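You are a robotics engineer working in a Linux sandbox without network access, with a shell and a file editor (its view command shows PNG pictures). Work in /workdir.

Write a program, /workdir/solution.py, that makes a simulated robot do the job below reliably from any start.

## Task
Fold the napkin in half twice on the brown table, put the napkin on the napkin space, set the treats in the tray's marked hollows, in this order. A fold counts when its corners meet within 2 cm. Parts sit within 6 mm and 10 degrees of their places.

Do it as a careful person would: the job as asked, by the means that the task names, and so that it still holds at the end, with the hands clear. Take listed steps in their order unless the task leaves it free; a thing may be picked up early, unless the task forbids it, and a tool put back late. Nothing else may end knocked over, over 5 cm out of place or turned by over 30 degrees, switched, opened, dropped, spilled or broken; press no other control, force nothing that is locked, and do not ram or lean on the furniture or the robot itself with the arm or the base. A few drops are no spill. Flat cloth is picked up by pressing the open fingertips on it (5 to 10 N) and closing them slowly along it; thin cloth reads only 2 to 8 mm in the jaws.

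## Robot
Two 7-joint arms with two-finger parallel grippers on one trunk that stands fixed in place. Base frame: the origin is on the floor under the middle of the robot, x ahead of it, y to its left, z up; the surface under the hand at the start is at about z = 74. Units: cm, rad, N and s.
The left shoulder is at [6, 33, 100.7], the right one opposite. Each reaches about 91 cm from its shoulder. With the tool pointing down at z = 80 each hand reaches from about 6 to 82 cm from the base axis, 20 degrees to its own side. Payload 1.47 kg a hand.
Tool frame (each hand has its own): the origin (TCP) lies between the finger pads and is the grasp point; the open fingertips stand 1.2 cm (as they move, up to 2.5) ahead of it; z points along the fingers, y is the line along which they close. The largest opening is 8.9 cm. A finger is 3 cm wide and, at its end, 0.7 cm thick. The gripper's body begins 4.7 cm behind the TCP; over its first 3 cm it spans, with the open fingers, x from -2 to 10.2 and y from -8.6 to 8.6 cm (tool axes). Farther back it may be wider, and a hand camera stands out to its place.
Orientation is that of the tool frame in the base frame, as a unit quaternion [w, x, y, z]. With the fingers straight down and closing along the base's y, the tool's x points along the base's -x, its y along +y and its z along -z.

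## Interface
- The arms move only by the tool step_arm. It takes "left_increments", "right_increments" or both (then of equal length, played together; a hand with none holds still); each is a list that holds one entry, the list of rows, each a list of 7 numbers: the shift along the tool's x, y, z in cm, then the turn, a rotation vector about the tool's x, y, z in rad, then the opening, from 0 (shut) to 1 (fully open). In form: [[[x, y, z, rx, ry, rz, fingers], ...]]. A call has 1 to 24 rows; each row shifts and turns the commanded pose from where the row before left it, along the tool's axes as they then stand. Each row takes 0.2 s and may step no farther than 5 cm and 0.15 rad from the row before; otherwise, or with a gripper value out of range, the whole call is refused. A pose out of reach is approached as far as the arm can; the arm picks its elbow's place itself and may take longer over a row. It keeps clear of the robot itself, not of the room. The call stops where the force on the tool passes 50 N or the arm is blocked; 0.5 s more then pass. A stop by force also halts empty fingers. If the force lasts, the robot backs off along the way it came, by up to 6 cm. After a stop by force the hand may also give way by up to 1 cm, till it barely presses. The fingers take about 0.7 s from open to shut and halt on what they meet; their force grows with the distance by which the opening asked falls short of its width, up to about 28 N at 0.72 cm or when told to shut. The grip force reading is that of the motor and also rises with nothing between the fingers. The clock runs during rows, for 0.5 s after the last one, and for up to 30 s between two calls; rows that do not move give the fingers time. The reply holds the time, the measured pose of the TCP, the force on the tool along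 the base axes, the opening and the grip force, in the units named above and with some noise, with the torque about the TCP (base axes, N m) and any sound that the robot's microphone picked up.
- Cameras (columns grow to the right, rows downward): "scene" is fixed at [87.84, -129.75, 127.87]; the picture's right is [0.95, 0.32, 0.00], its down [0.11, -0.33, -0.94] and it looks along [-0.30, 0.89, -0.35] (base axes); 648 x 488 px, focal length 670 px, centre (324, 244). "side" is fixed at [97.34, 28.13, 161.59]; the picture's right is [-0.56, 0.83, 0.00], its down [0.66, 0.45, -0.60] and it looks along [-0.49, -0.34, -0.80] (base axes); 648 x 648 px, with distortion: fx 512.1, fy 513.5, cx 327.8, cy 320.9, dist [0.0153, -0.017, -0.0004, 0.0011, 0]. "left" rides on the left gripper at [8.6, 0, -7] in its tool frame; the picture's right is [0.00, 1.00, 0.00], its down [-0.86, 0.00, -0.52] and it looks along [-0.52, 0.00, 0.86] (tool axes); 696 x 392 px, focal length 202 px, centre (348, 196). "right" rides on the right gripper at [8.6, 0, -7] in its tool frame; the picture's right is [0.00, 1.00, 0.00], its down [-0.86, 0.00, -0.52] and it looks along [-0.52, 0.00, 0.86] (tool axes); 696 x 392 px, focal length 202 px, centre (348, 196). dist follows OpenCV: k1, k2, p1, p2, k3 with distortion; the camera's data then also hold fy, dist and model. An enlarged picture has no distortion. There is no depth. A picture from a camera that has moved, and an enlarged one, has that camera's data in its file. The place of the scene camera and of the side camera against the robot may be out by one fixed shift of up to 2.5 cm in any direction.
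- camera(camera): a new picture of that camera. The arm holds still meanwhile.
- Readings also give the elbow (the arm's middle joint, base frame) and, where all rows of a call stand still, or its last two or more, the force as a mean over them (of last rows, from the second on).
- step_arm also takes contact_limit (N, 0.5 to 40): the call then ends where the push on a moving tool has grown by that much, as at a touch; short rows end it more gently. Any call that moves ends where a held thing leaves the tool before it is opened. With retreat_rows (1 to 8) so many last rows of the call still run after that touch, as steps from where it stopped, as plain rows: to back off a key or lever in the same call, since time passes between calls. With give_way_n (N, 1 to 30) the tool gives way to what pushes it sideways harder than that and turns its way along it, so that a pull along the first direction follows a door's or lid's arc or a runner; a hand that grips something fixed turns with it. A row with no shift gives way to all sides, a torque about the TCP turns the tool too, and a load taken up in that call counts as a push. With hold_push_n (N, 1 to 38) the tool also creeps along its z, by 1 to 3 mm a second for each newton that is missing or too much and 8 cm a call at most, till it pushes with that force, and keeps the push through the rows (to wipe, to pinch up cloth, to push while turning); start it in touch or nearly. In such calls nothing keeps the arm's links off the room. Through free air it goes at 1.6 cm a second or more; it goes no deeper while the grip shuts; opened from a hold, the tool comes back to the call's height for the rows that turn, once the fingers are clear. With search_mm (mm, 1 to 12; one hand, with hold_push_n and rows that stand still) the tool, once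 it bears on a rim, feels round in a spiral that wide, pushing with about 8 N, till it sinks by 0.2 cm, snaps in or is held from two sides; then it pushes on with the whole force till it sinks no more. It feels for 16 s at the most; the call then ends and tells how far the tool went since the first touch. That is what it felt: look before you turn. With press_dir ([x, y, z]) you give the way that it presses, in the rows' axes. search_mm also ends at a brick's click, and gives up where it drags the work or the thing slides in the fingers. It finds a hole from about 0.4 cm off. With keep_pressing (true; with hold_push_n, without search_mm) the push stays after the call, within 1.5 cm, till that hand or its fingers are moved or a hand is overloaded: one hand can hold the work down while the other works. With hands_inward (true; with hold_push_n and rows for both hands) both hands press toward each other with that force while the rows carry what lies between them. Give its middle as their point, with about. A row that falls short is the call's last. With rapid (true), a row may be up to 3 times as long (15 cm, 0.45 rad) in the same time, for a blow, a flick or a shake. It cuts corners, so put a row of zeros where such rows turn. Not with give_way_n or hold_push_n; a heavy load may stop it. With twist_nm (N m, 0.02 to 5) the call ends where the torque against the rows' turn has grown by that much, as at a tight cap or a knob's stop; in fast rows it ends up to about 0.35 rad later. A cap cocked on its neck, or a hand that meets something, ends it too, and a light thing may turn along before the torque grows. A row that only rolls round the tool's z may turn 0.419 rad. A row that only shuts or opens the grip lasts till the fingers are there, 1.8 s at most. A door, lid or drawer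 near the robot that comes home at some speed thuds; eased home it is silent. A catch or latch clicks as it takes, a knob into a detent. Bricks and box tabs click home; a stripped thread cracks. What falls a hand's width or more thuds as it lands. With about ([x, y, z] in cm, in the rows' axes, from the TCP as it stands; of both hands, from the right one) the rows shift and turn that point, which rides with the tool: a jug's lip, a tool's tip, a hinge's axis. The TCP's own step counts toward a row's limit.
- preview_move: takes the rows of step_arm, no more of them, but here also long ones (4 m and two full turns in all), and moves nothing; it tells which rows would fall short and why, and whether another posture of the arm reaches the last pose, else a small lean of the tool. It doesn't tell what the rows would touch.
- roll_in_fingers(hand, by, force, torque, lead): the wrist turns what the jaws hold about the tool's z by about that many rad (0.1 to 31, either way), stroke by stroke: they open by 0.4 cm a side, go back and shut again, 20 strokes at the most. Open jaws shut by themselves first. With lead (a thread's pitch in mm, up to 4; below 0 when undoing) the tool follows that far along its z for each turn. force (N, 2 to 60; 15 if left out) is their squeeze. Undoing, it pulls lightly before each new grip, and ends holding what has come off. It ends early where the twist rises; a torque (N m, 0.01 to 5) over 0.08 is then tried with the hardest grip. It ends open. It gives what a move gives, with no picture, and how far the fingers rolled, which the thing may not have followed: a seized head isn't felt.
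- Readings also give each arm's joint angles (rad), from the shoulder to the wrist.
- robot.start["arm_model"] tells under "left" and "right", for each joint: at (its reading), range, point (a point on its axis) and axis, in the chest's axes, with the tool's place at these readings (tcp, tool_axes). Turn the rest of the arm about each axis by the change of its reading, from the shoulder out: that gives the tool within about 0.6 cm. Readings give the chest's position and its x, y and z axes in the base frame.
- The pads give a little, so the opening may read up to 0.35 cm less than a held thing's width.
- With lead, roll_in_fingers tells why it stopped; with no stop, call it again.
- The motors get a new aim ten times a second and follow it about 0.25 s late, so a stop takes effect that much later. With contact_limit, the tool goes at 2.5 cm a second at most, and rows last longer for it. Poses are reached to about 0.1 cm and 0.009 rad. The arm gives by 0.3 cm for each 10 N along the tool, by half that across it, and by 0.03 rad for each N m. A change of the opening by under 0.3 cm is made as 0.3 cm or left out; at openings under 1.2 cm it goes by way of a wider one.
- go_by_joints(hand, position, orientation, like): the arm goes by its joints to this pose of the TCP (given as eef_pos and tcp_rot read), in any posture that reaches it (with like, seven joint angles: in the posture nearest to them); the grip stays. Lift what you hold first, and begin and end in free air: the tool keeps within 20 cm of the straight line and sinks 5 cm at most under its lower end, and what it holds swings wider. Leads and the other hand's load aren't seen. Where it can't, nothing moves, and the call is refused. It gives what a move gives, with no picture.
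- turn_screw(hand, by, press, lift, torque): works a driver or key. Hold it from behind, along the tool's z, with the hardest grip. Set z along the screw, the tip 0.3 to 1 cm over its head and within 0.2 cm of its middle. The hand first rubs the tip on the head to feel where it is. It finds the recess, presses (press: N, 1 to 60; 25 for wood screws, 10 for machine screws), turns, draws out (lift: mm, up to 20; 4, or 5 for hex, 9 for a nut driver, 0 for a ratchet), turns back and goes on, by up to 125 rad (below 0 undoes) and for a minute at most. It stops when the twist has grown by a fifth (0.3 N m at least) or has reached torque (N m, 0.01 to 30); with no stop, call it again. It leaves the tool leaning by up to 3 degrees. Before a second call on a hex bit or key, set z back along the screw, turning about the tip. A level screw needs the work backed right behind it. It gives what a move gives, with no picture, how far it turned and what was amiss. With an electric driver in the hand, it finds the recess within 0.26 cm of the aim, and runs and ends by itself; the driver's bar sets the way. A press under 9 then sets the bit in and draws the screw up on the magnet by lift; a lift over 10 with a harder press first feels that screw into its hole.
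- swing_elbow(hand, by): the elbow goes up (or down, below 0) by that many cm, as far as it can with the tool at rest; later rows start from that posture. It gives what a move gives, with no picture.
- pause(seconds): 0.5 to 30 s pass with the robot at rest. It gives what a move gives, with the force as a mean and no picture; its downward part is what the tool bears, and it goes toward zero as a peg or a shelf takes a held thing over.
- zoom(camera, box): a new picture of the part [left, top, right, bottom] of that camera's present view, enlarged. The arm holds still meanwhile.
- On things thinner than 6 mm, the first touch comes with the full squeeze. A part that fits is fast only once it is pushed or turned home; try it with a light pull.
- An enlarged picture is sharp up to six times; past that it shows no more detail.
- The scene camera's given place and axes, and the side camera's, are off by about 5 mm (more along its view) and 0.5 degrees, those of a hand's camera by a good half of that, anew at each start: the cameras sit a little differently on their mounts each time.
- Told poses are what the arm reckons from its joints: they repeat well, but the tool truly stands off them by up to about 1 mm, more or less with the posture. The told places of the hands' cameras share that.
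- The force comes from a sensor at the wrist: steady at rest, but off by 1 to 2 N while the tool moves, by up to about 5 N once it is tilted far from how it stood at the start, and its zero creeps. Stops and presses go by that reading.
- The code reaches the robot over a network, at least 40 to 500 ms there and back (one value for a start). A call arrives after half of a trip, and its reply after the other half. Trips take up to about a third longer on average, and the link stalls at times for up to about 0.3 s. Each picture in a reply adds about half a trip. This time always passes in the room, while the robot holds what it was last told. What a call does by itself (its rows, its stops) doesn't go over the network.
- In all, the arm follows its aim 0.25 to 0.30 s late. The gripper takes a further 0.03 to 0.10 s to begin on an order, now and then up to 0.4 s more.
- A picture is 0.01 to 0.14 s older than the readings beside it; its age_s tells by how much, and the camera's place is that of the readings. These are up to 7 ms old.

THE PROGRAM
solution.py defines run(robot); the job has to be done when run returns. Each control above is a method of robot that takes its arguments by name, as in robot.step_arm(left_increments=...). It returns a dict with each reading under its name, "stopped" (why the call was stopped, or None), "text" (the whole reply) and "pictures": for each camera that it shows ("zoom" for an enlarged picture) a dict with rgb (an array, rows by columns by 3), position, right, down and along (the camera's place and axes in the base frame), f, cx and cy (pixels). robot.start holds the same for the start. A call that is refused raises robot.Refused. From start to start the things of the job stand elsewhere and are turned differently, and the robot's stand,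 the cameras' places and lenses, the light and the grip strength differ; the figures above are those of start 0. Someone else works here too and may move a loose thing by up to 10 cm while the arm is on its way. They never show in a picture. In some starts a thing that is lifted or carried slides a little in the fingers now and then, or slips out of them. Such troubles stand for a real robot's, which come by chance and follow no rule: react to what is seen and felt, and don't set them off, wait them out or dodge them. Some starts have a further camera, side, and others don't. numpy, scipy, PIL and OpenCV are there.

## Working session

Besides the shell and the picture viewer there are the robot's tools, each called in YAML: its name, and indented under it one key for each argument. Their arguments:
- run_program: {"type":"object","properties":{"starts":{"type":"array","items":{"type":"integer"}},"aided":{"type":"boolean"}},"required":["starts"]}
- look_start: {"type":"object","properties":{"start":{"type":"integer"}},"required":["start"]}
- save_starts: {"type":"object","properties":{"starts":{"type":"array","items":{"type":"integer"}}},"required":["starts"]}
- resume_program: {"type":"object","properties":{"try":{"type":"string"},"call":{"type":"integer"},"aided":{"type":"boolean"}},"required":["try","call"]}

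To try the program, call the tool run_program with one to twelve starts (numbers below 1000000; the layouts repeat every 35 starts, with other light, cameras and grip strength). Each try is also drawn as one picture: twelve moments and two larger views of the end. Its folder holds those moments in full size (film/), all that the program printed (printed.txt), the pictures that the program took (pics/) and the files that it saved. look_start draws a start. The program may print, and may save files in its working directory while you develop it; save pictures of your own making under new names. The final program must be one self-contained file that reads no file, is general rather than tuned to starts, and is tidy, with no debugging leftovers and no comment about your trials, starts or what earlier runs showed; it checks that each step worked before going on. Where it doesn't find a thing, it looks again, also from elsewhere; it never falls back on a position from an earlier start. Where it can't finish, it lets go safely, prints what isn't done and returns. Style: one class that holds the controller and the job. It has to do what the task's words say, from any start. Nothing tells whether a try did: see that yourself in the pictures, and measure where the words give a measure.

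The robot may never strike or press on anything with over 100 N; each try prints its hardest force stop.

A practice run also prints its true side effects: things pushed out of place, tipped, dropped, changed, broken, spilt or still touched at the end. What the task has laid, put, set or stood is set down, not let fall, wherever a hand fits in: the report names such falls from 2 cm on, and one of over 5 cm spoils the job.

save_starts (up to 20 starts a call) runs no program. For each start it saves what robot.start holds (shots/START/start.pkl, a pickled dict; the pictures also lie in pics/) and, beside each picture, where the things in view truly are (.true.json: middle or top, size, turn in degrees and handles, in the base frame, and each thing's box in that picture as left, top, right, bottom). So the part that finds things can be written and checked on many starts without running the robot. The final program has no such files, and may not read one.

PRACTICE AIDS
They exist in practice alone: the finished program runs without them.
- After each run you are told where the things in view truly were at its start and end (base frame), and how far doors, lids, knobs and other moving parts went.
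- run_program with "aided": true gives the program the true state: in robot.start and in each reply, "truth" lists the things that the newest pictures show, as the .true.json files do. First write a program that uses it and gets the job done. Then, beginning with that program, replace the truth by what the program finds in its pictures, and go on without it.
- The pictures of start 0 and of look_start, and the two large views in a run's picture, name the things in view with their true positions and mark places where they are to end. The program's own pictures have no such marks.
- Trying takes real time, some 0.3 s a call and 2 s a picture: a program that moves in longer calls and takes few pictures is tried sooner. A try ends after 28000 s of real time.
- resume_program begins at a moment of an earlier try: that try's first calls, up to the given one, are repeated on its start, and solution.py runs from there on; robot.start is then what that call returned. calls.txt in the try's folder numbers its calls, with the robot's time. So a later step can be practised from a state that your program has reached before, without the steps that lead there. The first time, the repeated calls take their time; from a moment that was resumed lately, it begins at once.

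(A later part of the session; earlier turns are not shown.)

run_program:
  starts: [912,913,914,915,916,917,918,919,922,923,926,927]
  aided: true

```text
start 912: the program ran to its end; ended at 419 s after 224 calls; force stops 0; side effects: none; picture: runs/045_start912/film.png
truly, at the start (base frame, cm): napkin middle [47.8, 33.0, 74.2], its own corners [[34.8, 51.2, 74.0], [29.2, 20.7, 74.0], [60.5, 14.4, 74.1], [66.4, 45.8, 74.0]], 100% lying open; brown table top [61.0, 10.0, 74.0], turned -90.0 degrees; napkin space top [41.0, -12.1, 74.8], turned -93.0 degrees; wooden treat tray middle [40.5, -21.2, 74.9], turned -93.0 degrees; small milk bottle middle [46.3, 5.1, 79.2], turned 27.0 degrees; mince pie middle [66.3, -12.5, 75.4], turned 120.0 degrees; small orange middle [61.5, -43.0, 76.2], turned -112.0 degrees; small apple middle [70.4, -28.8, 76.4], turned -165.0 degrees; carrot middle [63.4, -1.3, 75.1], turned 2.0 degrees
truly, at the end (base frame, cm): napkin middle [47.8, 33.0, 74.2], its own corners [[34.8, 51.2, 74.0], [29.2, 20.7, 74.0], [60.5, 14.4, 74.1], [66.4, 45.8, 74.0]], 100% lying open; brown table top [61.0, 10.0, 74.0], turned -90.0 degrees; napkin space top [41.0, -12.0, 74.8], turned -93.0 degrees; wooden treat tray middle [40.5, -21.2, 74.9], turned -93.0 degrees; small milk bottle middle [46.4, -31.0, 80.0], turned -33.0 degrees; mince pie middle [35.6, -30.6, 76.2], turned 6.0 degrees; small orange middle [46.0, -38.4, 77.0], turned -72.0 degrees; small apple middle [35.1, -37.8, 77.2], turned -78.0 degrees; carrot middle [40.5, -25.6, 75.9], turned -93.0 degrees
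car 0.23 z75.9 t89 pie 0.09 z76.2 t0 app 0.18 z77.2 t0 ora 0.22 z77.0 t0 mil 0.23 z80.0 t0 real 454

start 913: the program ran to its end; ended at 391 s after 266 calls; force stops 0; side effects: none; picture: runs/045_start913/film.png
truly, at the start (base frame, cm): napkin middle [44.7, 30.1, 74.2], its own corners [[27.3, 44.2, 74.0], [30.0, 13.2, 74.0], [61.9, 15.6, 74.1], [59.2, 47.4, 74.0]], 100% lying open; brown table top [61.0, 5.0, 74.0], turned -90.0 degrees; napkin space top [42.1, -15.2, 74.8], turned -92.0 degrees; wooden treat tray middle [41.8, -24.3, 74.9], turned -92.0 degrees; small milk bottle middle [68.8, -18.4, 79.2], turned 52.0 degrees; mince pie middle [59.8, -11.5, 75.4], turned -129.0 degrees; small orange middle [69.5, -33.1, 76.2], turned 64.0 degrees; small apple middle [73.4, 6.1, 76.4], turned -31.0 degrees; carrot middle [64.9, 1.6, 75.1], turned 8.0 degrees
truly, at the end (base frame, cm): napkin middle [44.7, 30.1, 74.2], its own corners [[27.3, 44.2, 74.0], [30.0, 13.2, 74.0], [61.9, 15.6, 74.1], [59.2, 47.4, 74.0]], 100% lying open; brown table top [61.0, 5.0, 74.0], turned -90.0 degrees; napkin space top [42.1, -15.2, 74.8], turned -92.0 degrees; wooden treat tray middle [41.8, -24.3, 74.9], turned -92.0 degrees; small milk bottle middle [47.5, -34.0, 80.0], turned -22.0 degrees; mince pie middle [36.9, -33.8, 76.2], turned 117.0 degrees; small orange middle [47.4, -41.6, 77.0], turned 53.0 degrees; small apple middle [79.5, 13.8, 76.4], turned -25.0 degrees; carrot middle [41.6, -28.7, 75.9], turned -92.0 degrees
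car 0.05 z75.9 t89 pie 0.08 z76.2 t0 app 69.66 z76.4 t0 ora 0.06 z77.0 t0 mil 0.21 z80.0 t0 real 439
EXC Failed('I cannot seat the apple')

start 914: the program ran to its end; ended at 334 s after 201 calls; force stops 0; side effects: none; picture: runs/045_start914/film.png
truly, at the start (base frame, cm): napkin middle [47.6, 19.6, 74.2], its own corners [[37.4, 39.5, 74.0], [27.4, 10.0, 74.0], [57.5, -0.6, 74.1], [67.8, 29.7, 74.0]], 100% lying open; brown table top [61.0, -5.0, 74.0], turned -90.0 degrees; napkin space top [41.6, -18.1, 74.8], turned -90.0 degrees; wooden treat tray middle [41.6, -27.2, 74.9], turned -90.0 degrees; small milk bottle middle [67.2, -25.6, 79.2], turned 177.0 degrees; mince pie middle [73.5, -44.6, 75.4], turned 123.0 degrees; small orange middle [60.3, -48.5, 76.2], turned 57.0 degrees; small apple middle [58.7, -37.7, 76.4], turned -168.0 degrees; carrot middle [69.2, -11.1, 75.1], turned 17.0 degrees; white greeting card middle [87.0, -51.0, 79.3], turned -106.0 degrees
truly, at the end (base frame, cm): napkin middle [47.6, 19.6, 74.2], its own corners [[37.4, 39.5, 74.0], [27.4, 10.0, 74.0], [57.5, -0.6, 74.1], [67.8, 29.7, 74.0]], 100% lying open; brown table top [61.0, -5.0, 74.0], turned -90.0 degrees; napkin space top [41.6, -18.1, 74.8], turned -90.0 degrees; wooden treat tray middle [41.6, -27.2, 74.9], turned -90.0 degrees; small milk bottle middle [47.9, -36.8, 80.0], turned 115.0 degrees; mince pie middle [37.1, -37.0, 76.2], turned 47.0 degrees; small orange middle [47.9, -44.3, 77.1], turned -141.0 degrees; small apple middle [37.0, -44.4, 77.2], turned 147.0 degrees; carrot middle [41.8, -31.8, 75.9], turned -90.0 degrees
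car 0.26 z75.9 t89 pie 0.18 z76.2 t0 app 0.19 z77.2 t0 ora 0.13 z77.1 t178 mil 0.11 z80.0 t0 real 386

start 915: the program ran to its end; ended at 335 s after 196 calls; force stops 0; side effects: none; picture: runs/045_start915/film.png
truly, at the start (base frame, cm): napkin middle [58.3, 21.1, 74.2], its own corners [[47.5, 40.7, 74.0], [38.4, 11.0, 74.0], [68.8, 1.2, 74.1], [78.2, 31.7, 74.0]], 100% lying open; brown table top [71.0, -5.0, 74.0], turned -90.0 degrees; napkin space top [52.2, -12.9, 74.8], turned -90.0 degrees; wooden treat tray middle [52.3, -22.0, 74.9], turned -90.0 degrees; small milk bottle middle [65.3, -48.9, 79.2], turned -101.0 degrees; mince pie middle [85.8, -33.3, 75.4], turned -131.0 degrees; small orange middle [77.8, -24.0, 76.2], turned -39.0 degrees; small apple middle [67.6, -60.7, 76.4], turned 44.0 degrees; carrot middle [68.9, -15.4, 75.1], turned -10.0 degrees
truly, at the end (base frame, cm): napkin middle [58.3, 21.1, 74.2], its own corners [[47.5, 40.7, 74.0], [38.4, 11.0, 74.0], [68.8, 1.2, 74.1], [78.2, 31.7, 74.0]], 100% lying open; brown table top [71.0, -5.0, 74.0], turned -90.0 degrees; napkin space top [52.2, -12.9, 74.8], turned -90.0 degrees; wooden treat tray middle [52.3, -22.0, 74.9], turned -90.0 degrees; small milk bottle middle [58.5, -31.7, 80.0], turned -145.0 degrees; mince pie middle [47.9, -31.9, 76.2], turned -53.0 degrees; small orange middle [58.8, -39.1, 77.0], turned -52.0 degrees; small apple middle [47.8, -39.3, 77.2], turned 140.0 degrees; carrot middle [52.6, -26.6, 75.9], turned -90.0 degrees
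car 0.33 z75.9 t89 pie 0.28 z76.2 t0 app 0.26 z77.2 t0 ora 0.27 z77.0 t0 mil 0.10 z80.0 t0 real 374

start 916: the program ran to its end; ended at 415 s after 230 calls; force stops 0; side effects: none; picture: runs/045_start916/film.png
truly, at the start (base frame, cm): napkin middle [46.8, 30.6, 74.2], its own corners [[32.1, 47.5, 74.0], [29.4, 16.5, 74.0], [61.3, 13.3, 74.1], [64.0, 45.1, 74.0]], 100% lying open; brown table top [61.0, 5.0, 74.0], turned -90.0 degrees; napkin space top [43.3, -34.4, 74.8], turned 94.0 degrees; wooden treat tray middle [42.7, -25.3, 74.9], turned 94.0 degrees; small milk bottle middle [65.0, -17.1, 79.2], turned -48.0 degrees; mince pie middle [49.6, 4.1, 75.4], turned 103.0 degrees; small orange middle [67.1, -28.0, 76.2], turned 45.0 degrees; small apple middle [72.4, -2.2, 76.4], turned 96.0 degrees; carrot middle [65.1, 0.5, 75.1], turned -9.0 degrees
truly, at the end (base frame, cm): napkin middle [46.8, 30.6, 74.2], its own corners [[32.1, 47.5, 74.0], [29.4, 16.5, 74.0], [61.3, 13.3, 74.1], [64.0, 45.1, 74.0]], 100% lying open; brown table top [61.0, 5.0, 74.0], turned -90.0 degrees; napkin space top [43.5, -34.4, 74.8], turned 93.0 degrees; wooden treat tray middle [43.0, -25.3, 74.9], turned 93.0 degrees; small milk bottle middle [36.4, -16.2, 80.0], turned 14.0 degrees; mince pie middle [47.2, -15.6, 76.2], turned 145.0 degrees; small orange middle [35.9, -8.6, 77.0], turned -2.0 degrees; small apple middle [46.5, -8.0, 77.2], turned 152.0 degrees; carrot middle [42.8, -20.7, 76.0], turned -87.0 degrees
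car 0.18 z76.0 t89 pie 0.27 z76.2 t0 app 0.09 z77.2 t0 ora 0.03 z77.0 t0 mil 0.20 z80.0 t0 real 491

start 917: the program ran to its end; ended at 314 s after 195 calls; force stops 0; side effects: none; picture: runs/045_start917/film.png
truly, at the start (base frame, cm): napkin middle [56.4, 20.9, 74.2], its own corners [[35.8, 29.6, 74.0], [47.0, 0.6, 74.0], [77.0, 11.8, 74.1], [65.4, 41.6, 74.0]], 100% lying open; brown table top [66.0, -5.0, 74.0], turned -90.0 degrees; napkin space top [44.4, -21.4, 74.8], turned -87.0 degrees; wooden treat tray middle [44.8, -30.5, 74.9], turned -87.0 degrees; small milk bottle middle [65.6, -55.0, 79.2], turned 137.0 degrees; mince pie middle [64.4, -28.0, 75.4], turned -146.0 degrees; small orange middle [66.1, -45.3, 76.2], turned 88.0 degrees; small apple middle [81.1, -13.1, 76.4], turned 45.0 degrees; carrot middle [69.7, -16.3, 75.1], turned -17.0 degrees
truly, at the end (base frame, cm): napkin middle [56.4, 20.9, 74.2], its own corners [[35.8, 29.6, 74.0], [47.0, 0.6, 74.0], [77.0, 11.8, 74.1], [65.4, 41.6, 74.0]], 100% lying open; brown table top [66.0, -5.0, 74.0], turned -90.0 degrees; napkin space top [44.4, -21.4, 74.8], turned -87.0 degrees; wooden treat tray middle [44.8, -30.5, 74.9], turned -87.0 degrees; small milk bottle middle [51.6, -39.9, 80.0], turned 148.0 degrees; mince pie middle [40.7, -40.2, 76.2], turned 117.0 degrees; small orange middle [51.9, -47.4, 77.0], turned 139.0 degrees; small apple middle [41.0, -47.7, 77.2], turned -53.0 degrees; carrot middle [45.0, -34.9, 75.9], turned -87.0 degrees
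car 0.03 z75.9 t89 pie 0.11 z76.2 t0 app 0.06 z77.2 t0 ora 0.22 z77.0 t0 mil 0.19 z80.0 t0 real 349

start 918: the program ran to its end; ended at 504 s after 352 calls; force stops 0; side effects: none; picture: runs/045_start918/film.png
truly, at the start (base frame, cm): napkin middle [52.6, 33.0, 74.2], its own corners [[36.1, 48.1, 74.0], [37.0, 17.0, 74.0], [68.9, 17.5, 74.1], [68.0, 49.4, 74.0]], 100% lying open; brown table top [61.0, 10.0, 74.0], turned -90.0 degrees; napkin space top [41.5, -7.9, 74.8], turned -89.0 degrees; wooden treat tray middle [41.7, -17.0, 74.9], turned -89.0 degrees; small milk bottle middle [73.7, -14.9, 79.2], turned -47.0 degrees; mince pie middle [62.7, -14.3, 75.4], turned -149.0 degrees; small orange middle [74.8, -29.2, 76.2], turned 154.0 degrees; small apple middle [75.5, 5.7, 76.4], turned 9.0 degrees; carrot middle [65.5, -0.8, 75.1], turned 36.0 degrees
truly, at the end (base frame, cm): napkin middle [52.6, 33.0, 74.2], its own corners [[36.1, 48.1, 74.0], [37.0, 17.0, 74.0], [68.9, 17.5, 74.1], [68.0, 49.4, 74.0]], 100% lying open; brown table top [61.0, 10.0, 74.0], turned -90.0 degrees; napkin space top [41.5, -7.9, 74.8], turned -89.0 degrees; wooden treat tray middle [41.7, -17.0, 74.9], turned -89.0 degrees; small milk bottle middle [48.1, -26.5, 80.0], turned -74.0 degrees; mince pie middle [37.4, -26.8, 76.2], turned 84.0 degrees; small orange middle [48.4, -33.9, 77.3], turned 165.0 degrees; small apple middle [37.4, -34.1, 77.2], turned 55.0 degrees; carrot middle [41.8, -21.4, 76.0], turned -89.0 degrees
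car 0.04 z76.0 t89 pie 0.12 z76.2 t0 app 0.08 z77.2 t0 ora 0.22 z77.3 t66 mil 0.05 z80.0 t0 real 599

start 919: the program ran to its end; ended at 381 s after 239 calls; force stops 0; side effects: none; picture: runs/045_start919/film.png
truly, at the start (base frame, cm): napkin middle [44.9, 19.4, 74.2], its own corners [[28.6, 34.8, 74.0], [29.0, 3.7, 74.0], [60.9, 3.6, 74.1], [60.6, 35.6, 74.0]], 100% lying open; brown table top [61.0, -5.0, 74.0], turned -90.0 degrees; napkin space top [40.6, -24.9, 74.8], turned -90.0 degrees; wooden treat tray middle [40.7, -34.0, 74.9], turned -90.0 degrees; small milk bottle middle [58.3, -16.3, 79.2], turned -78.0 degrees; mince pie middle [67.8, -21.0, 75.4], turned -178.0 degrees; small orange middle [61.1, -39.9, 76.2], turned 114.0 degrees; small apple middle [58.9, -31.1, 76.4], turned -89.0 degrees; carrot middle [68.6, -6.7, 75.1], turned 22.0 degrees
truly, at the end (base frame, cm): napkin middle [44.9, 19.4, 74.2], its own corners [[28.6, 34.8, 74.0], [29.0, 3.7, 74.0], [60.9, 3.6, 74.1], [60.6, 35.6, 74.0]], 100% lying open; brown table top [61.0, -5.0, 74.0], turned -90.0 degrees; napkin space top [40.7, -25.2, 74.8], turned -90.0 degrees; wooden treat tray middle [40.6, -34.3, 74.9], turned -90.0 degrees; small milk bottle middle [46.6, -44.1, 80.0], turned -111.0 degrees; mince pie middle [36.3, -43.9, 76.2], turned 101.0 degrees; small orange middle [46.7, -51.5, 77.0], turned 154.0 degrees; small apple middle [35.9, -51.4, 77.2], turned 169.0 degrees; carrot middle [40.8, -38.9, 75.9], turned 90.0 degrees
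car 0.29 z75.9 t89 pie 0.28 z76.2 t0 app 0.12 z77.2 t0 ora 0.13 z77.0 t0 mil 0.17 z80.0 t0 real 442

start 922: the program ran to its end; ended at 323 s after 198 calls; force stops 0; side effects: none; picture: runs/045_start922/film.png
truly, at the start (base frame, cm): napkin middle [48.8, 35.9, 74.2], its own corners [[31.1, 49.6, 74.0], [34.5, 18.6, 74.0], [66.4, 21.8, 74.1], [62.8, 53.5, 74.0]], 100% lying open; brown table top [66.0, 10.0, 74.0], turned -90.0 degrees; napkin space top [44.3, 1.4, 74.8], turned -89.0 degrees; wooden treat tray middle [44.5, -7.8, 74.9], turned -89.0 degrees; small milk bottle middle [81.0, -2.7, 79.2], turned -122.0 degrees; mince pie middle [78.7, -17.0, 75.4], turned -76.0 degrees; small orange middle [61.8, -37.7, 76.2], turned 35.0 degrees; small apple middle [66.8, -17.0, 76.4], turned 43.0 degrees; carrot middle [67.4, -1.9, 75.1], turned 27.0 degrees
truly, at the end (base frame, cm): napkin middle [48.8, 35.9, 74.2], its own corners [[31.1, 49.6, 74.0], [34.5, 18.6, 74.0], [66.4, 21.8, 74.1], [62.8, 53.5, 74.0]], 100% lying open; brown table top [66.0, 10.0, 74.0], turned -90.0 degrees; napkin space top [44.3, 1.4, 74.8], turned -89.0 degrees; wooden treat tray middle [44.5, -7.8, 74.9], turned -89.0 degrees; small milk bottle middle [51.0, -17.3, 80.0], turned -84.0 degrees; mince pie middle [40.2, -17.7, 76.2], turned 176.0 degrees; small orange middle [51.0, -24.7, 77.0], turned 51.0 degrees; small apple middle [40.4, -24.9, 77.2], turned 95.0 degrees; carrot middle [44.6, -12.2, 76.0], turned 91.0 degrees
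car 0.04 z76.0 t89 pie 0.21 z76.2 t0 app 0.11 z77.2 t0 ora 0.02 z77.0 t0 mil 0.14 z80.0 t0 real 374

start 923: the program ran to its end; ended at 386 s after 216 calls; force stops 0; side effects: none; picture: runs/045_start923/film.png
truly, at the start (base frame, cm): napkin middle [45.9, 22.8, 74.2], its own corners [[30.1, 38.6, 74.0], [29.5, 7.5, 74.0], [61.5, 6.5, 74.1], [62.1, 38.5, 74.0]], 100% lying open; brown table top [61.0, 0.0, 74.0], turned -90.0 degrees; napkin space top [40.8, -21.6, 74.8], turned -90.0 degrees; wooden treat tray middle [40.9, -30.7, 74.9], turned -90.0 degrees; small milk bottle middle [57.3, -31.9, 79.2], turned -167.0 degrees; mince pie middle [74.8, -19.9, 75.4], turned 97.0 degrees; small orange middle [61.0, -40.3, 76.2], turned 40.0 degrees; small apple middle [59.8, -19.2, 76.4], turned -102.0 degrees; carrot middle [59.8, -5.9, 75.1], turned -30.0 degrees
truly, at the end (base frame, cm): napkin middle [45.9, 22.8, 74.2], its own corners [[30.1, 38.6, 74.0], [29.5, 7.5, 74.0], [61.5, 6.5, 74.1], [62.1, 38.5, 74.0]], 100% lying open; brown table top [61.0, 0.0, 74.0], turned -90.0 degrees; napkin space top [40.8, -21.6, 74.8], turned -90.0 degrees; wooden treat tray middle [40.9, -30.7, 74.9], turned -90.0 degrees; small milk bottle middle [47.2, -40.3, 80.0], turned -179.0 degrees; mince pie middle [36.3, -40.4, 76.2], turned -11.0 degrees; small orange middle [47.3, -47.8, 77.0], turned 98.0 degrees; small apple middle [36.5, -47.8, 77.5], turned 56.0 degrees; carrot middle [41.0, -35.1, 75.9], turned -90.0 degrees
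car 0.09 z75.9 t89 pie 0.15 z76.2 t0 app 0.07 z77.5 t179 ora 0.17 z77.0 t0 mil 0.07 z80.0 t0 real 437

start 926: the program ran to its end; ended at 380 s after 201 calls; force stops 0; side effects: none; picture: runs/045_start926/film.png
truly, at the start (base frame, cm): napkin middle [44.7, 29.8, 74.2], its own corners [[27.1, 43.5, 74.0], [30.4, 12.6, 74.0], [62.2, 15.6, 74.1], [58.8, 47.4, 74.0]], 100% lying open; brown table top [61.0, 5.0, 74.0], turned -90.0 degrees; napkin space top [44.3, -13.7, 74.8], turned -96.0 degrees; wooden treat tray middle [43.3, -22.8, 74.9], turned -96.0 degrees; small milk bottle middle [76.5, -9.7, 79.2], turned 71.0 degrees; mince pie middle [64.0, -14.9, 75.4], turned -49.0 degrees; small orange middle [67.4, -25.2, 76.2], turned -72.0 degrees; small apple middle [75.0, -37.5, 76.4], turned 82.0 degrees; carrot middle [69.7, 2.3, 75.1], turned 9.0 degrees
truly, at the end (base frame, cm): napkin middle [44.7, 29.8, 74.2], its own corners [[27.1, 43.5, 74.0], [30.4, 12.6, 74.0], [62.2, 15.6, 74.1], [58.8, 47.4, 74.0]], 100% lying open; brown table top [61.0, 5.0, 74.0], turned -90.0 degrees; napkin space top [44.3, -13.7, 74.8], turned -96.0 degrees; wooden treat tray middle [43.3, -22.8, 74.9], turned -96.0 degrees; small milk bottle middle [48.6, -33.2, 80.0], turned -7.0 degrees; mince pie middle [37.7, -31.9, 76.2], turned -160.0 degrees; small orange middle [47.8, -40.4, 77.0], turned -109.0 degrees; small apple middle [37.1, -39.5, 77.2], turned 154.0 degrees; carrot middle [43.1, -27.4, 75.9], turned -97.0 degrees
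car 0.33 z75.9 t89 pie 0.11 z76.2 t0 app 0.25 z77.2 t0 ora 0.13 z77.0 t175 mil 0.23 z80.0 t0 real 413

start 927: the program ran to its end; ended at 348 s after 190 calls; force stops 0; side effects: none; picture: runs/045_start927/film.png
truly, at the start (base frame, cm): napkin middle [51.4, 19.6, 74.2], its own corners [[35.4, 35.3, 74.0], [35.2, 4.2, 74.0], [67.2, 3.5, 74.1], [67.4, 35.5, 74.0]], 100% lying open; brown table top [61.0, -5.0, 74.0], turned -90.0 degrees; napkin space top [44.2, -21.9, 74.8], turned -89.0 degrees; wooden treat tray middle [44.4, -31.1, 74.9], turned -89.0 degrees; small milk bottle middle [69.4, -26.7, 79.2], turned -13.0 degrees; mince pie middle [74.9, -14.7, 75.4], turned 24.0 degrees; small orange middle [72.7, -51.7, 76.2], turned -154.0 degrees; small apple middle [76.5, -5.7, 76.4], turned 55.0 degrees; carrot middle [62.2, -12.4, 75.1], turned 17.0 degrees; white greeting card middle [87.0, -51.0, 79.3], turned -106.0 degrees
truly, at the end (base frame, cm): napkin middle [51.4, 19.6, 74.2], its own corners [[35.4, 35.3, 74.0], [35.2, 4.2, 74.0], [67.2, 3.5, 74.1], [67.4, 35.5, 74.0]], 100% lying open; brown table top [61.0, -5.0, 74.0], turned -90.0 degrees; napkin space top [44.2, -21.9, 74.8], turned -89.0 degrees; wooden treat tray middle [44.4, -31.1, 74.9], turned -89.0 degrees; small milk bottle middle [51.0, -40.5, 80.0], turned -78.0 degrees; mince pie middle [40.1, -40.7, 76.2], turned -103.0 degrees; small orange middle [51.1, -47.9, 77.0], turned -156.0 degrees; small apple middle [40.2, -48.2, 77.2], turned -53.0 degrees; carrot middle [44.8, -35.5, 75.9], turned -88.0 degrees
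car 0.30 z75.9 t89 pie 0.12 z76.2 t0 app 0.10 z77.2 t0 ora 0.14 z77.0 t0 mil 0.20 z80.0 t0 real 393
```

```bash
cd /workdir && for s in 912 914 923 926 913 918; do echo "== $s"; grep -E 'VAR|GO|stem|upright|TRUE|picked (app|ora)|again (app|ora)|Trace|STOP' runs/045_start$s/log.txt | cut -c1-120 | head -70; done
```

```text
== 912
32|62 VAR apple 15 63.69
32|62 upright 0.77 ((63.76 -10.00) (63.76 5.00))
41|82 TRUE turned apple (70.70 -28.20 76.40) tilt 0 {}
44|86 VAR orange 60 -70.20
44|86 upright 3.07 ((-70.12 -5.00) (-70.12 55.00))
53|107 TRUE turned orange (61.50 -43.10 76.50) tilt 66 {}
53|107 GO
105|208 stem apple 0 0.25 0.00 0.00
106|208 TRUE looked apple (70.70 -28.20 76.40) tilt 0 {}
110|213 again apple ((1.00 [-0.2  -0.05  0.  ]) (1.00 [-0.21 -0.05  0.  ]))
112|219 picked apple 14 5.36 24.80
124|243 stem apple 0 0.25 2.96 -84.98
125|243 TRUE looked apple (35.10 -37.80 77.20) tilt 0 {}
133|254 stem orange 0 0.25 68.87 110.17
137|259 stem orange -35 0.25 68.87 110.17
141|265 stem orange 35 0.49 68.87 110.17
145|272 stem orange 0 0.73 68.87 110.17
146|272 TRUE looked orange (61.50 -43.10 76.50) tilt 66 {}
146|272 upright 4.70 ((-70.28 60.00) (-70.28 -10.00))
156|299 TRUE turned orange (61.50 -42.60 76.20) tilt 0 {}
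182|344 stem orange 0 0.25 0.00 0.00
183|344 TRUE looked orange (61.50 -42.60 76.20) tilt 0 {}
187|349 again orange ((1.00 [-0.17  0.    0.  ]) (1.00 [-0.15  0.01  0.  ]) (1.00 [-0.17  0.    0.  ]))
189|356 picked orange 14 5.28 18.30
203|381 stem orange 0 0.25 0.00 0.00
204|381 TRUE looked orange (46.00 -38.40 77.00) tilt 0 {}
== 914
28|48 VAR apple 40 -65.17
28|48 upright 8.41 ((-55.20 -5.00) (-55.20 35.00))
37|67 TRUE turned apple (59.80 -39.40 76.40) tilt 0 {}
40|71 VAR orange 80 44.01
40|71 upright 4.01 ((44.02 -20.00) (44.02 60.00))
49|90 TRUE turned orange (61.20 -47.90 76.50) tilt 66 {}
52|94 VAR orange 80 44.01
52|94 upright 4.79 ((44.82 -20.00) (44.82 60.00))
61|114 TRUE turned orange (59.70 -49.40 76.20) tilt 180 {}
61|114 GO
105|194 stem apple 0 0.24 0.00 0.00
106|194 TRUE looked apple (59.80 -39.40 76.40) tilt 0 {}
110|198 again apple ((1.00 [-0.14  0.1   0.  ]) (1.00 [-0.15  0.1   0.  ]))
112|204 picked apple 14 5.37 17.40
124|223 stem apple 0 0.25 2.09 137.51
125|223 TRUE looked apple (37.00 -44.40 77.20) tilt 0 {}
133|232 stem orange 0 0.00 89.83 14.46
137|237 stem orange -35 0.00 89.83 14.46
141|243 stem orange 35 0.00 92.12 -15.06
145|250 stem orange 0 0.00 92.12 -15.06
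146|250 TRUE looked orange (59.70 -49.40 76.20) tilt 180 {}
150|255 again orange ((1.00 [-0.05  0.03  0.  ]) (1.00 [-0.02  0.03  0.  ]) (0.97 [-0.05  0.03  0.  ]))
152|261 picked orange 14 5.28 16.50
166|281 stem orange 0 0.00 89.90 -70.52
170|286 stem orange -35 0.00 90.13 34.52
174|291 stem orange 35 0.00 92.12 -15.06
178|298 stem orange 0 0.00 92.12 -15.06
179|298 TRUE looked orange (47.90 -44.30 77.10) tilt 178 {}
== 923
28|53 VAR apple 80 -45.58
28|53 upright 4.01 ((-45.57 -20.00) (-45.57 60.00))
37|74 TRUE turned apple (59.90 -19.70 76.60) tilt 81 {}
40|79 VAR apple 80 -45.58
40|79 upright 4.40 ((-45.98 -20.00) (-45.98 60.00))
49|101 TRUE turned apple (59.50 -19.20 76.40) tilt 180 {}
52|106 VAR orange 40 -67.69
52|106 upright 4.05 ((112.40 60.00) (112.40 20.00))
61|126 TRUE turned orange (61.80 -42.20 76.20) tilt 0 {}
61|126 GO
106|210 stem apple 0 0.00 89.90 -70.52
110|216 stem apple -35 0.00 90.13 34.52
114|222 stem apple 35 0.00 91.93 17.40
118|229 stem apple 0 0.00 91.93 17.40
119|229 TRUE looked apple (59.50 -19.20 76.40) tilt 180 {}
123|235 again apple ((1.00 [0.02 0.11 0.  ]) (1.00 [0.02 0.1  0.  ]))
125|241 picked apple 14 5.40 22.70
138|266 stem apple 0 0.05 67.64 -55.07
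142|272 stem apple -35 0.07 44.94 108.50
146|278 stem apple 35 0.01 104.30 99.96
150|285 stem apple 0 0.01 104.30 99.96
151|285 TRUE looked apple (36.50 -47.80 77.50) tilt 179 {}
159|295 stem orange 0 0.25 0.00 0.00
160|295 TRUE looked orange (61.80 -42.20 76.20) tilt 0 {}
164|301 again orange ((0.06 [-0.45 -0.48  0.  ]) (0.11 [ 0.1  -0.54  0.  ]) (0.17 [-0.65 -0.35  0.  ]))
164|301 picked orange None 7.68 0.10
190|344 stem orange 0 0.25 0.00 0.00
191|344 TRUE looked orange (57.50 -49.90 76.20) tilt 0 {}
195|349 again orange ((1.00 [-0.17  0.09  0.  ]) (0.97 [-0.13  0.09  0.  ]) (1.00 [-0.17  0.09  0.  ]))
197|356 picked orange 14 5.28 13.30
211|380 stem orange 0 0.25 0.00 0.00
212|380 TRUE looked orange (47.30 -47.80 77.00) tilt 0 {}
== 926
28|54 VAR apple 40 56.04
28|54 upright 2.09 ((56.19 -5.00) (56.19 35.00))
38|79 TRUE turned apple (76.20 -35.90 76.40) tilt 0 {}
41|83 VAR orange 80 187.08
41|83 upright 8.75 ((7.10 60.00) (7.10 -15.00))
50|105 TRUE turned orange (66.40 -25.40 76.50) tilt 66 {}
53|109 VAR orange 80 187.08
53|109 upright 4.01 ((7.09 60.00) (7.09 -20.00))
62|132 TRUE turned orange (68.30 -25.30 76.20) tilt 180 {}
62|132 GO
107|215 stem apple 0 0.24 0.00 0.00
108|215 TRUE looked apple (76.20 -35.90 76.40) tilt 0 {}
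112|221 again apple ((1.00 [-0.28 -0.02  0.  ]) (1.00 [-0.28 -0.02  0.  ]))
114|229 picked apple 14 5.40 16.90
126|252 stem apple 0 0.24 0.00 0.00
127|252 TRUE looked apple (37.10 -39.50 77.20) tilt 0 {}
135|264 stem orange 0 0.00 89.75 99.44
139|269 stem orange -35 0.00 89.75 99.44
143|276 stem orange 35 0.00 91.78 -172.63
147|283 stem orange 0 0.00 91.78 -172.63
148|283 TRUE looked orange (68.30 -25.30 76.20) tilt 180 {}
152|290 again orange ((1.00 [-0.15 -0.02  0.  ]) (1.00 [-0.12  0.    0.  ]) (1.00 [-0.15 -0.02  0.  ]))
154|296 picked orange 14 5.24 16.70
166|317 stem orange 0 0.00 89.83 14.46
170|322 stem orange -35 0.00 89.83 14.46
174|328 stem orange 35 0.00 90.82 -10.33
178|336 stem orange 0 0.00 90.82 -10.33
179|336 TRUE looked orange (47.80 -40.40 77.00) tilt 175 {}
== 913
28|52 VAR apple 25 30.20
28|52 upright 3.27 ((30.17 20.00) (30.17 45.00))
37|73 TRUE turned apple (73.40 6.10 76.60) tilt 32 {}
40|77 VAR orange 80 -0.16
40|77 upright 8.75 ((-0.07 -15.00) (-0.07 60.00))
44|81 TRUE turned orange (69.50 -33.10 76.20) tilt 0 {}
44|81 GO
87|159 stem apple 0 0.25 21.15 -151.69
91|163 stem apple -35 0.47 32.30 -138.14
95|168 stem apple 35 0.70 34.65 -142.87
99|174 stem apple 0 0.91 34.65 -142.87
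100|174 TRUE looked apple (73.40 6.10 76.60) tilt 32 {}
100|174 upright 5.49 ((40.12 55.00) (40.12 20.00))
110|197 TRUE turned apple (73.50 5.90 76.40) tilt 0 {}
118|207 stem orange 0 0.25 0.00 0.00
119|207 TRUE looked orange (69.50 -33.10 76.20) tilt 0 {}
123|211 again orange ((1.00 [-0.15  0.02  0.  ]) (1.00 [-0.14  0.03  0.  ]) (1.00 [-0.15  0.02  0.  ]))
125|218 picked orange 14 5.28 14.20
137|238 stem orange 0 0.25 0.00 0.00
138|238 TRUE looked orange (47.40 -41.60 77.00) tilt 0 {}
164|282 stem apple 0 0.25 0.00 0.00
165|282 TRUE looked apple (73.50 5.90 76.40) tilt 0 {}
169|287 again apple ((0.00 [ 0.01 -0.08  0.  ]) (0.17 [0.32 0.08 0.  ]))
169|287 picked apple None 7.72 0.20
177|296 stem apple 0 0.25 2.96 -84.98
178|296 TRUE looked apple (79.50 13.80 76.40) tilt 0 {}
182|302 picked apple None 7.72 0.00
189|309 stem apple 0 0.25 2.96 -84.98
190|309 TRUE looked apple (79.50 13.80 76.40) tilt 0 {}
194|315 picked apple None 7.72 0.00
201|322 stem apple 0 0.25 4.68 -32.46
202|322 TRUE looked apple (79.50 13.80 76.40) tilt 0 {}
206|326 picked apple None 7.72 0.10
213|333 stem apple 0 0.25 2.96 -84.98
214|333 TRUE looked apple (79.50 13.80 76.40) tilt 0 {}
218|337 picked apple None 7.72 0.00
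225|344 stem apple 0 0.25 2.96 -84.98
226|344 TRUE looked apple (79.50 13.80 76.40) tilt 0 {}
230|350 picked apple None 7.72 0.00
237|358 stem apple 0 0.25 2.96 -84.98
238|358 TRUE looked apple (79.50 13.80 76.40) tilt 0 {}
242|363 picked apple None 7.72 0.10
249|370 picked apple None 7.72 0.10
256|378 picked apple None 7.72 0.10
263|386 picked apple None 7.72 0.00
266|391 Traceback (most recent call last): |   File "solution.py", line 1227, in run |     try: f(j) |          ~^^^ |  
== 918
28|49 VAR apple 15 -30.90
28|49 upright 6.85 ((-20.83 35.00) (-20.83 50.00))
35|64 TRUE turned apple (67.60 6.80 76.40) tilt 0 {}
38|68 VAR orange 60 183.08
38|68 upright 3.08 ((3.17 55.00) (3.17 -5.00))
47|88 TRUE turned orange (74.80 -29.30 76.50) tilt 66 {}
47|88 GO
91|167 stem apple 0 0.25 0.00 0.00
92|167 TRUE looked apple (67.60 6.80 76.40) tilt 0 {}
96|172 again apple ((1.00 [-0.17 -0.08  0.  ]) (1.00 [-0.17 -0.08  0.  ]))
98|179 picked apple 14 5.36 25.60
111|202 stem apple 0 0.25 3.62 52.52
112|202 TRUE looked apple (37.40 -34.10 77.20) tilt 0 {}
120|211 stem orange 0 0.25 70.01 0.40
124|216 stem orange -35 0.48 67.76 -2.54
128|221 stem orange 35 0.64 66.35 2.18
132|227 stem orange 0 0.88 66.35 2.18
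133|227 TRUE looked orange (74.80 -29.30 76.50) tilt 66 {}
133|227 upright 4.85 ((3.13 -5.00) (3.13 60.00))
138|233 TRUE turned orange (74.80 -29.30 76.50) tilt 66 {}
163|269 stem orange 0 0.24 70.01 0.40
167|273 stem orange -35 0.48 67.76 -2.54
171|278 stem orange 35 0.68 66.35 2.18
175|285 stem orange 0 0.92 66.35 2.18
176|285 TRUE looked orange (74.80 -29.30 76.50) tilt 66 {}
176|285 upright 9.41 ((3.12 -5.00) (3.12 55.00))
181|291 TRUE turned orange (74.80 -29.30 76.50) tilt 66 {}
188|298 stem orange 0 0.25 70.01 0.40
192|303 stem orange -35 0.48 67.76 -2.54
196|308 stem orange 35 0.67 66.35 2.18
200|315 stem orange 0 0.91 66.35 2.18
201|315 TRUE looked orange (74.80 -29.30 76.50) tilt 66 {}
201|315 upright 9.41 ((3.13 -5.00) (3.13 55.00))
206|322 TRUE turned orange (74.80 -29.30 76.50) tilt 66 {}
213|330 stem orange 0 0.25 70.01 0.40
217|335 stem orange -35 0.48 67.76 -2.54
221|340 stem orange 35 0.68 66.35 2.18
225|346 stem orange 0 0.92 66.35 2.18
226|346 TRUE looked orange (74.80 -29.30 76.50) tilt 66 {}
226|346 upright 9.41 ((3.12 -5.00) (3.12 55.00))
231|352 TRUE turned orange (74.80 -29.30 76.50) tilt 66 {}
238|359 stem orange 0 0.25 70.01 0.40
242|363 stem orange -35 0.48 67.76 -2.54
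246|368 stem orange 35 0.64 66.35 2.18
250|374 stem orange 0 0.88 66.35 2.18
251|374 TRUE looked orange (74.80 -29.30 76.50) tilt 66 {}
251|374 upright 9.41 ((3.13 -5.00) (3.13 55.00))
256|380 TRUE turned orange (74.80 -29.30 76.50) tilt 66 {}
263|387 stem orange 0 0.25 70.01 0.40
267|391 stem orange -35 0.48 67.76 -2.54
271|396 stem orange 35 0.68 66.35 2.18
275|403 stem orange 0 0.92 66.35 2.18
276|403 TRUE looked orange (74.80 -29.30 76.50) tilt 66 {}
276|403 upright 9.41 ((3.12 -5.00) (3.12 55.00))
281|409 TRUE turned orange (74.80 -29.30 76.50) tilt 66 {}
288|415 stem orange 0 0.25 70.01 0.40
292|419 stem orange -35 0.48 67.76 -2.54
296|424 stem orange 35 0.66 66.35 2.18
300|430 stem orange 0 0.90 66.35 2.18
301|430 TRUE looked orange (74.80 -29.30 76.50) tilt 66 {}
301|430 upright 9.41 ((3.16 -5.00) (3.16 55.00))
306|437 TRUE turned orange (74.80 -29.30 76.50) tilt 66 {}
313|444 stem orange 0 0.25 70.01 0.40
317|450 stem orange -35 0.48 67.76 -2.54
321|455 stem orange 35 0.68 66.35 2.18
325|461 stem orange 0 0.92 66.35 2.18
326|461 TRUE looked orange (74.80 -29.30 76.50) tilt 66 {}
326|461 upright 9.40 ((3.11 -5.00) (3.11 55.00))
331|468 TRUE turned orange (74.80 -29.30 76.50) tilt 66 {}
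338|475 again orange ((1.00 [-0.23  0.06  0.  ]) (1.00 [-0.21  0.05  0.  ]) (1.00 [-0.23  0.06  0.  ]))
```

```bash
cd /workdir && sed -n 1,200p runs/045_start918/log.txt | grep -A9 -E '^(28|133)\|.*upright' | cut -c1-330; grep -A6 -E '^40\|.*upright' runs/045_start913/log.txt | cut -c1-330; grep -hE 'SHORT|REFUS|STOP' runs/045*/log.txt | cut -c1-150 | awk '{print $2,$3,$4,$5,$6,$7,$8,$9,$10,$11,$12,$13,$14}' | sort | uniq -c | sort -rn | head -40
```

```text
28|49 upright 6.85 ((-20.83 35.00) (-20.83 50.00))
35|64 TRUE turned apple (67.60 6.80 76.40) tilt 0 {}
38|68 VAR orange 60 183.08
38|68 upright 3.08 ((3.17 55.00) (3.17 -5.00))
47|88 TRUE turned orange (74.80 -29.30 76.50) tilt 66 {}
47|88 GO
48|89 SHORT {'right': array([-0. ,  0. , -4.8])} time_s: 89.1 | left_eef_pos: [42.08, 46.94, 110.68] | left_tcp_rot: [-0.001, 0.985, 0.173, 0.0] | left_ft_force: [-0.1, 0.1, -0.2] | left_torque: [-0.01, -0.02, -0.01] | left_grip_width: 8.89 | left_finger_force:
55|100 again carrot ((0.94 [ 0.04 -0.06  0.  ]))
57|105 picked carrot 14 2.31 26.40
59|110 tray 0.67 ([0.03 0.07 0.  ] 0.02)
--
133|227 upright 4.85 ((3.13 -5.00) (3.13 60.00))
135|228 REFUSED go_by_joints it found no way there; nothing moved
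136|232 SHORT {'right': array([-0.3, -0.9, -0.1])} time_s: 231.6 | left_eef_pos: [42.05, 46.97, 110.67] | left_tcp_rot: [-0.001, 0.985, 0.173, 0.0] | left_ft_force: [-0.4, 0.3, -0.3] | left_torque: [-0.05, -0.05, -0.01] | left_grip_width: 8.89 | left_finger_force
137|233 SHORT {'right': array([-0.5, -0.8,  8.8])} time_s: 232.6 | left_eef_pos: [42.05, 46.97, 110.67] | left_tcp_rot: [-0.001, 0.985, 0.173, 0.0] | left_ft_force: [-0.2, 0.3, -0.2] | left_torque: [-0.04, -0.02, -0.01] | left_grip_width: 8.89 | left_finger_force
138|233 TRUE turned orange (74.80 -29.30 76.50) tilt 66 {}
145|239 again milk ((0.97 [0.07 0.09 0.  ]) (0.97 [0.08 0.09 0.  ]))
147|246 picked milk 14 4.73 26.20
149|250 tray 0.64 ([ 0.11 -0.02  0.  ] -0.03)
151|256 down milk 0.04 4.73
156|262 tray 0.92 ([-0.11  0.02  0.  ] 0.04)
40|77 upright 8.75 ((-0.07 -15.00) (-0.07 60.00))
41|77 REFUSED go_by_joints it found no way there; nothing moved
43|81 SHORT {'right': array([-0.4, -0. ,  9. ])} time_s: 81.3 | left_eef_pos: [41.97, 47.13, 110.69] | left_tcp_rot: [0.0, 0.985, 0.173, -0.003] | left_ft_force: [-0.1, -0.5, -0.4] | left_torque: [0.05, 0.0, -0.01] | left_grip_width: 8.89 | left_finger_force: 0
44|81 TRUE turned orange (69.50 -33.10 76.20) tilt 0 {}
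44|81 GO
51|91 again carrot ((0.94 [-0.04 -0.11  0.  ]))
53|97 picked carrot 14 2.31 21.30
     24 REFUSED go_by_joints it found no way there; nothing moved    
      1 SHORT {'right': array([-4.3, -2.7, 0. ])} time_s: 362.0 | left_eef_pos: [41.98, 47.14, 110.7]
      1 SHORT {'right': array([-4.3, -2.7, 0. ])} time_s: 348.9 | left_eef_pos: [41.99, 47.14, 110.7]
      1 SHORT {'right': array([-4.2, -2.7, 9.6])} time_s: 349.8 | left_eef_pos: [41.98, 47.14, 110.71] |
      1 SHORT {'right': array([-4.2, -2.7, -0.1])} time_s: 324.6 | left_eef_pos: [41.98, 47.13, 110.7] |
      1 SHORT {'right': array([-4.2, -2.6, 9.7])} time_s: 325.7 | left_eef_pos: [41.98, 47.14, 110.7] |
      1 SHORT {'right': array([-3.9, -2.6, 9.7])} time_s: 362.9 | left_eef_pos: [41.98, 47.14, 110.71] |
      1 SHORT {'right': array([-3.1, -1.9, 9.7])} time_s: 301.8 | left_eef_pos: [41.98, 47.14, 110.7] |
      1 SHORT {'right': array([-3.1, -1.9, -0.3])} time_s: 300.0 | left_eef_pos: [41.98, 47.14, 110.7] |
      1 SHORT {'right': array([-3. , -2. , 9.7])} time_s: 315.0 | left_eef_pos: [41.98, 47.14,
      1 SHORT {'right': array([-3. , -2. , 0.1])} time_s: 314.1 | left_eef_pos: [41.98, 47.14,
      1 SHORT {'right': array([-3. , -1.9, 9.6])} time_s: 370.3 | left_eef_pos: [41.98, 47.14, 110.7]
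      1 SHORT {'right': array([-3. , -1.9, 9.6])} time_s: 337.4 | left_eef_pos: [41.98, 47.14, 110.7]
      1 SHORT {'right': array([-3. , -1.9, -0.1])} time_s: 377.0 | left_eef_pos: [41.98, 47.14, 110.7]
      1 SHORT {'right': array([-3. , -1.9, -0.1])} time_s: 336.5 | left_eef_pos: [41.98, 47.15, 110.7]
      1 SHORT {'right': array([-3. , -1.9, -0. ])} time_s: 369.4 | left_eef_pos: [41.98, 47.14,
      1 SHORT {'right': array([-2.9, -1.9, 9.5])} time_s: 377.9 | left_eef_pos: [41.98, 47.14, 110.7] |
      1 SHORT {'right': array([-2.8, -1.8, 9.7])} time_s: 385.8 | left_eef_pos: [41.98, 47.14, 110.71] |
      1 SHORT {'right': array([-2.8, -1.8, 0. ])} time_s: 384.9 | left_eef_pos: [41.98, 47.14, 110.71]
      1 SHORT {'right': array([-0.5, -0.8, 8.8])} time_s: 232.6 | left_eef_pos: [42.05, 46.97, 110.67] |
      1 SHORT {'right': array([-0.5, -0.1, 9.1])} time_s: 86.2 | left_eef_pos: [42.03, 46.87, 110.71] |
      1 SHORT {'right': array([-0.4, -0.8, 8.9])} time_s: 468.1 | left_eef_pos: [42.05, 46.98, 110.67] |
      1 SHORT {'right': array([-0.4, -0.8, 8.9])} time_s: 380.3 | left_eef_pos: [42.05, 46.98, 110.67] |
      1 SHORT {'right': array([-0.4, -0.8, -0.1])} time_s: 321.3 | left_eef_pos: [42.07, 46.99, 110.67] |
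      1 SHORT {'right': array([-0.4, -0.7, 8.9])} time_s: 322.2 | left_eef_pos: [42.08, 46.98, 110.67] |
      1 SHORT {'right': array([-0.4, -0.7, 8.8])} time_s: 437.0 | left_eef_pos: [42.05, 46.98, 110.67] |
      1 SHORT {'right': array([-0.4, -0.2, 9. ])} time_s: 60.8 | left_eef_pos: [42.03, 47.05, 110.71]
      1 SHORT {'right': array([-0.4, -0.2, 9. ])} time_s: 56.5 | left_eef_pos: [42.02, 46.9, 110.67]
      1 SHORT {'right': array([-0.4, -0.1, 9.1])} time_s: 51.0 | left_eef_pos: [42.02, 46.9, 110.68] |
      1 SHORT {'right': array([-0.4, -0.1, 0.1])} time_s: 59.1 | left_eef_pos: [42.03, 47.06, 110.71] |
      1 SHORT {'right': array([-0.4, -0. , 9. ])} time_s: 81.3 | left_eef_pos: [41.97, 47.13,
      1 SHORT {'right': array([-0.3, -0.9, -0.1])} time_s: 231.6 | left_eef_pos: [42.05, 46.97, 110.67] |
      1 SHORT {'right': array([-0.3, -0.8, -0.2])} time_s: 435.9 | left_eef_pos: [42.05, 46.99, 110.67] |
      1 SHORT {'right': array([-0.3, -0.7, 8.9])} time_s: 408.8 | left_eef_pos: [42.05, 46.99, 110.67] |
      1 SHORT {'right': array([-0.3, -0.7, 8.8])} time_s: 352.5 | left_eef_pos: [42.05, 46.97, 110.67] |
      1 SHORT {'right': array([-0.2, 0.1, -4.3])} time_s: 276.7 | left_eef_pos: [42.02, 47.07, 110.71] |
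      1 SHORT {'right': array([-0.2, 0. , -1.8])} time_s: 213.6 | left_eef_pos: [41.89, 47.04, 110.75]
      1 SHORT {'right': array([-0.2, -1. , 0. ])} time_s: 290.1 | left_eef_pos: [42.05, 46.99,
      1 SHORT {'right': array([-0.2, -0.9, 9. ])} time_s: 291.2 | left_eef_pos: [42.04, 46.99, 110.69]
      1 SHORT {'right': array([-0.2, -0.9, -0. ])} time_s: 407.9 | left_eef_pos: [42.05, 46.99, 110.67]
```

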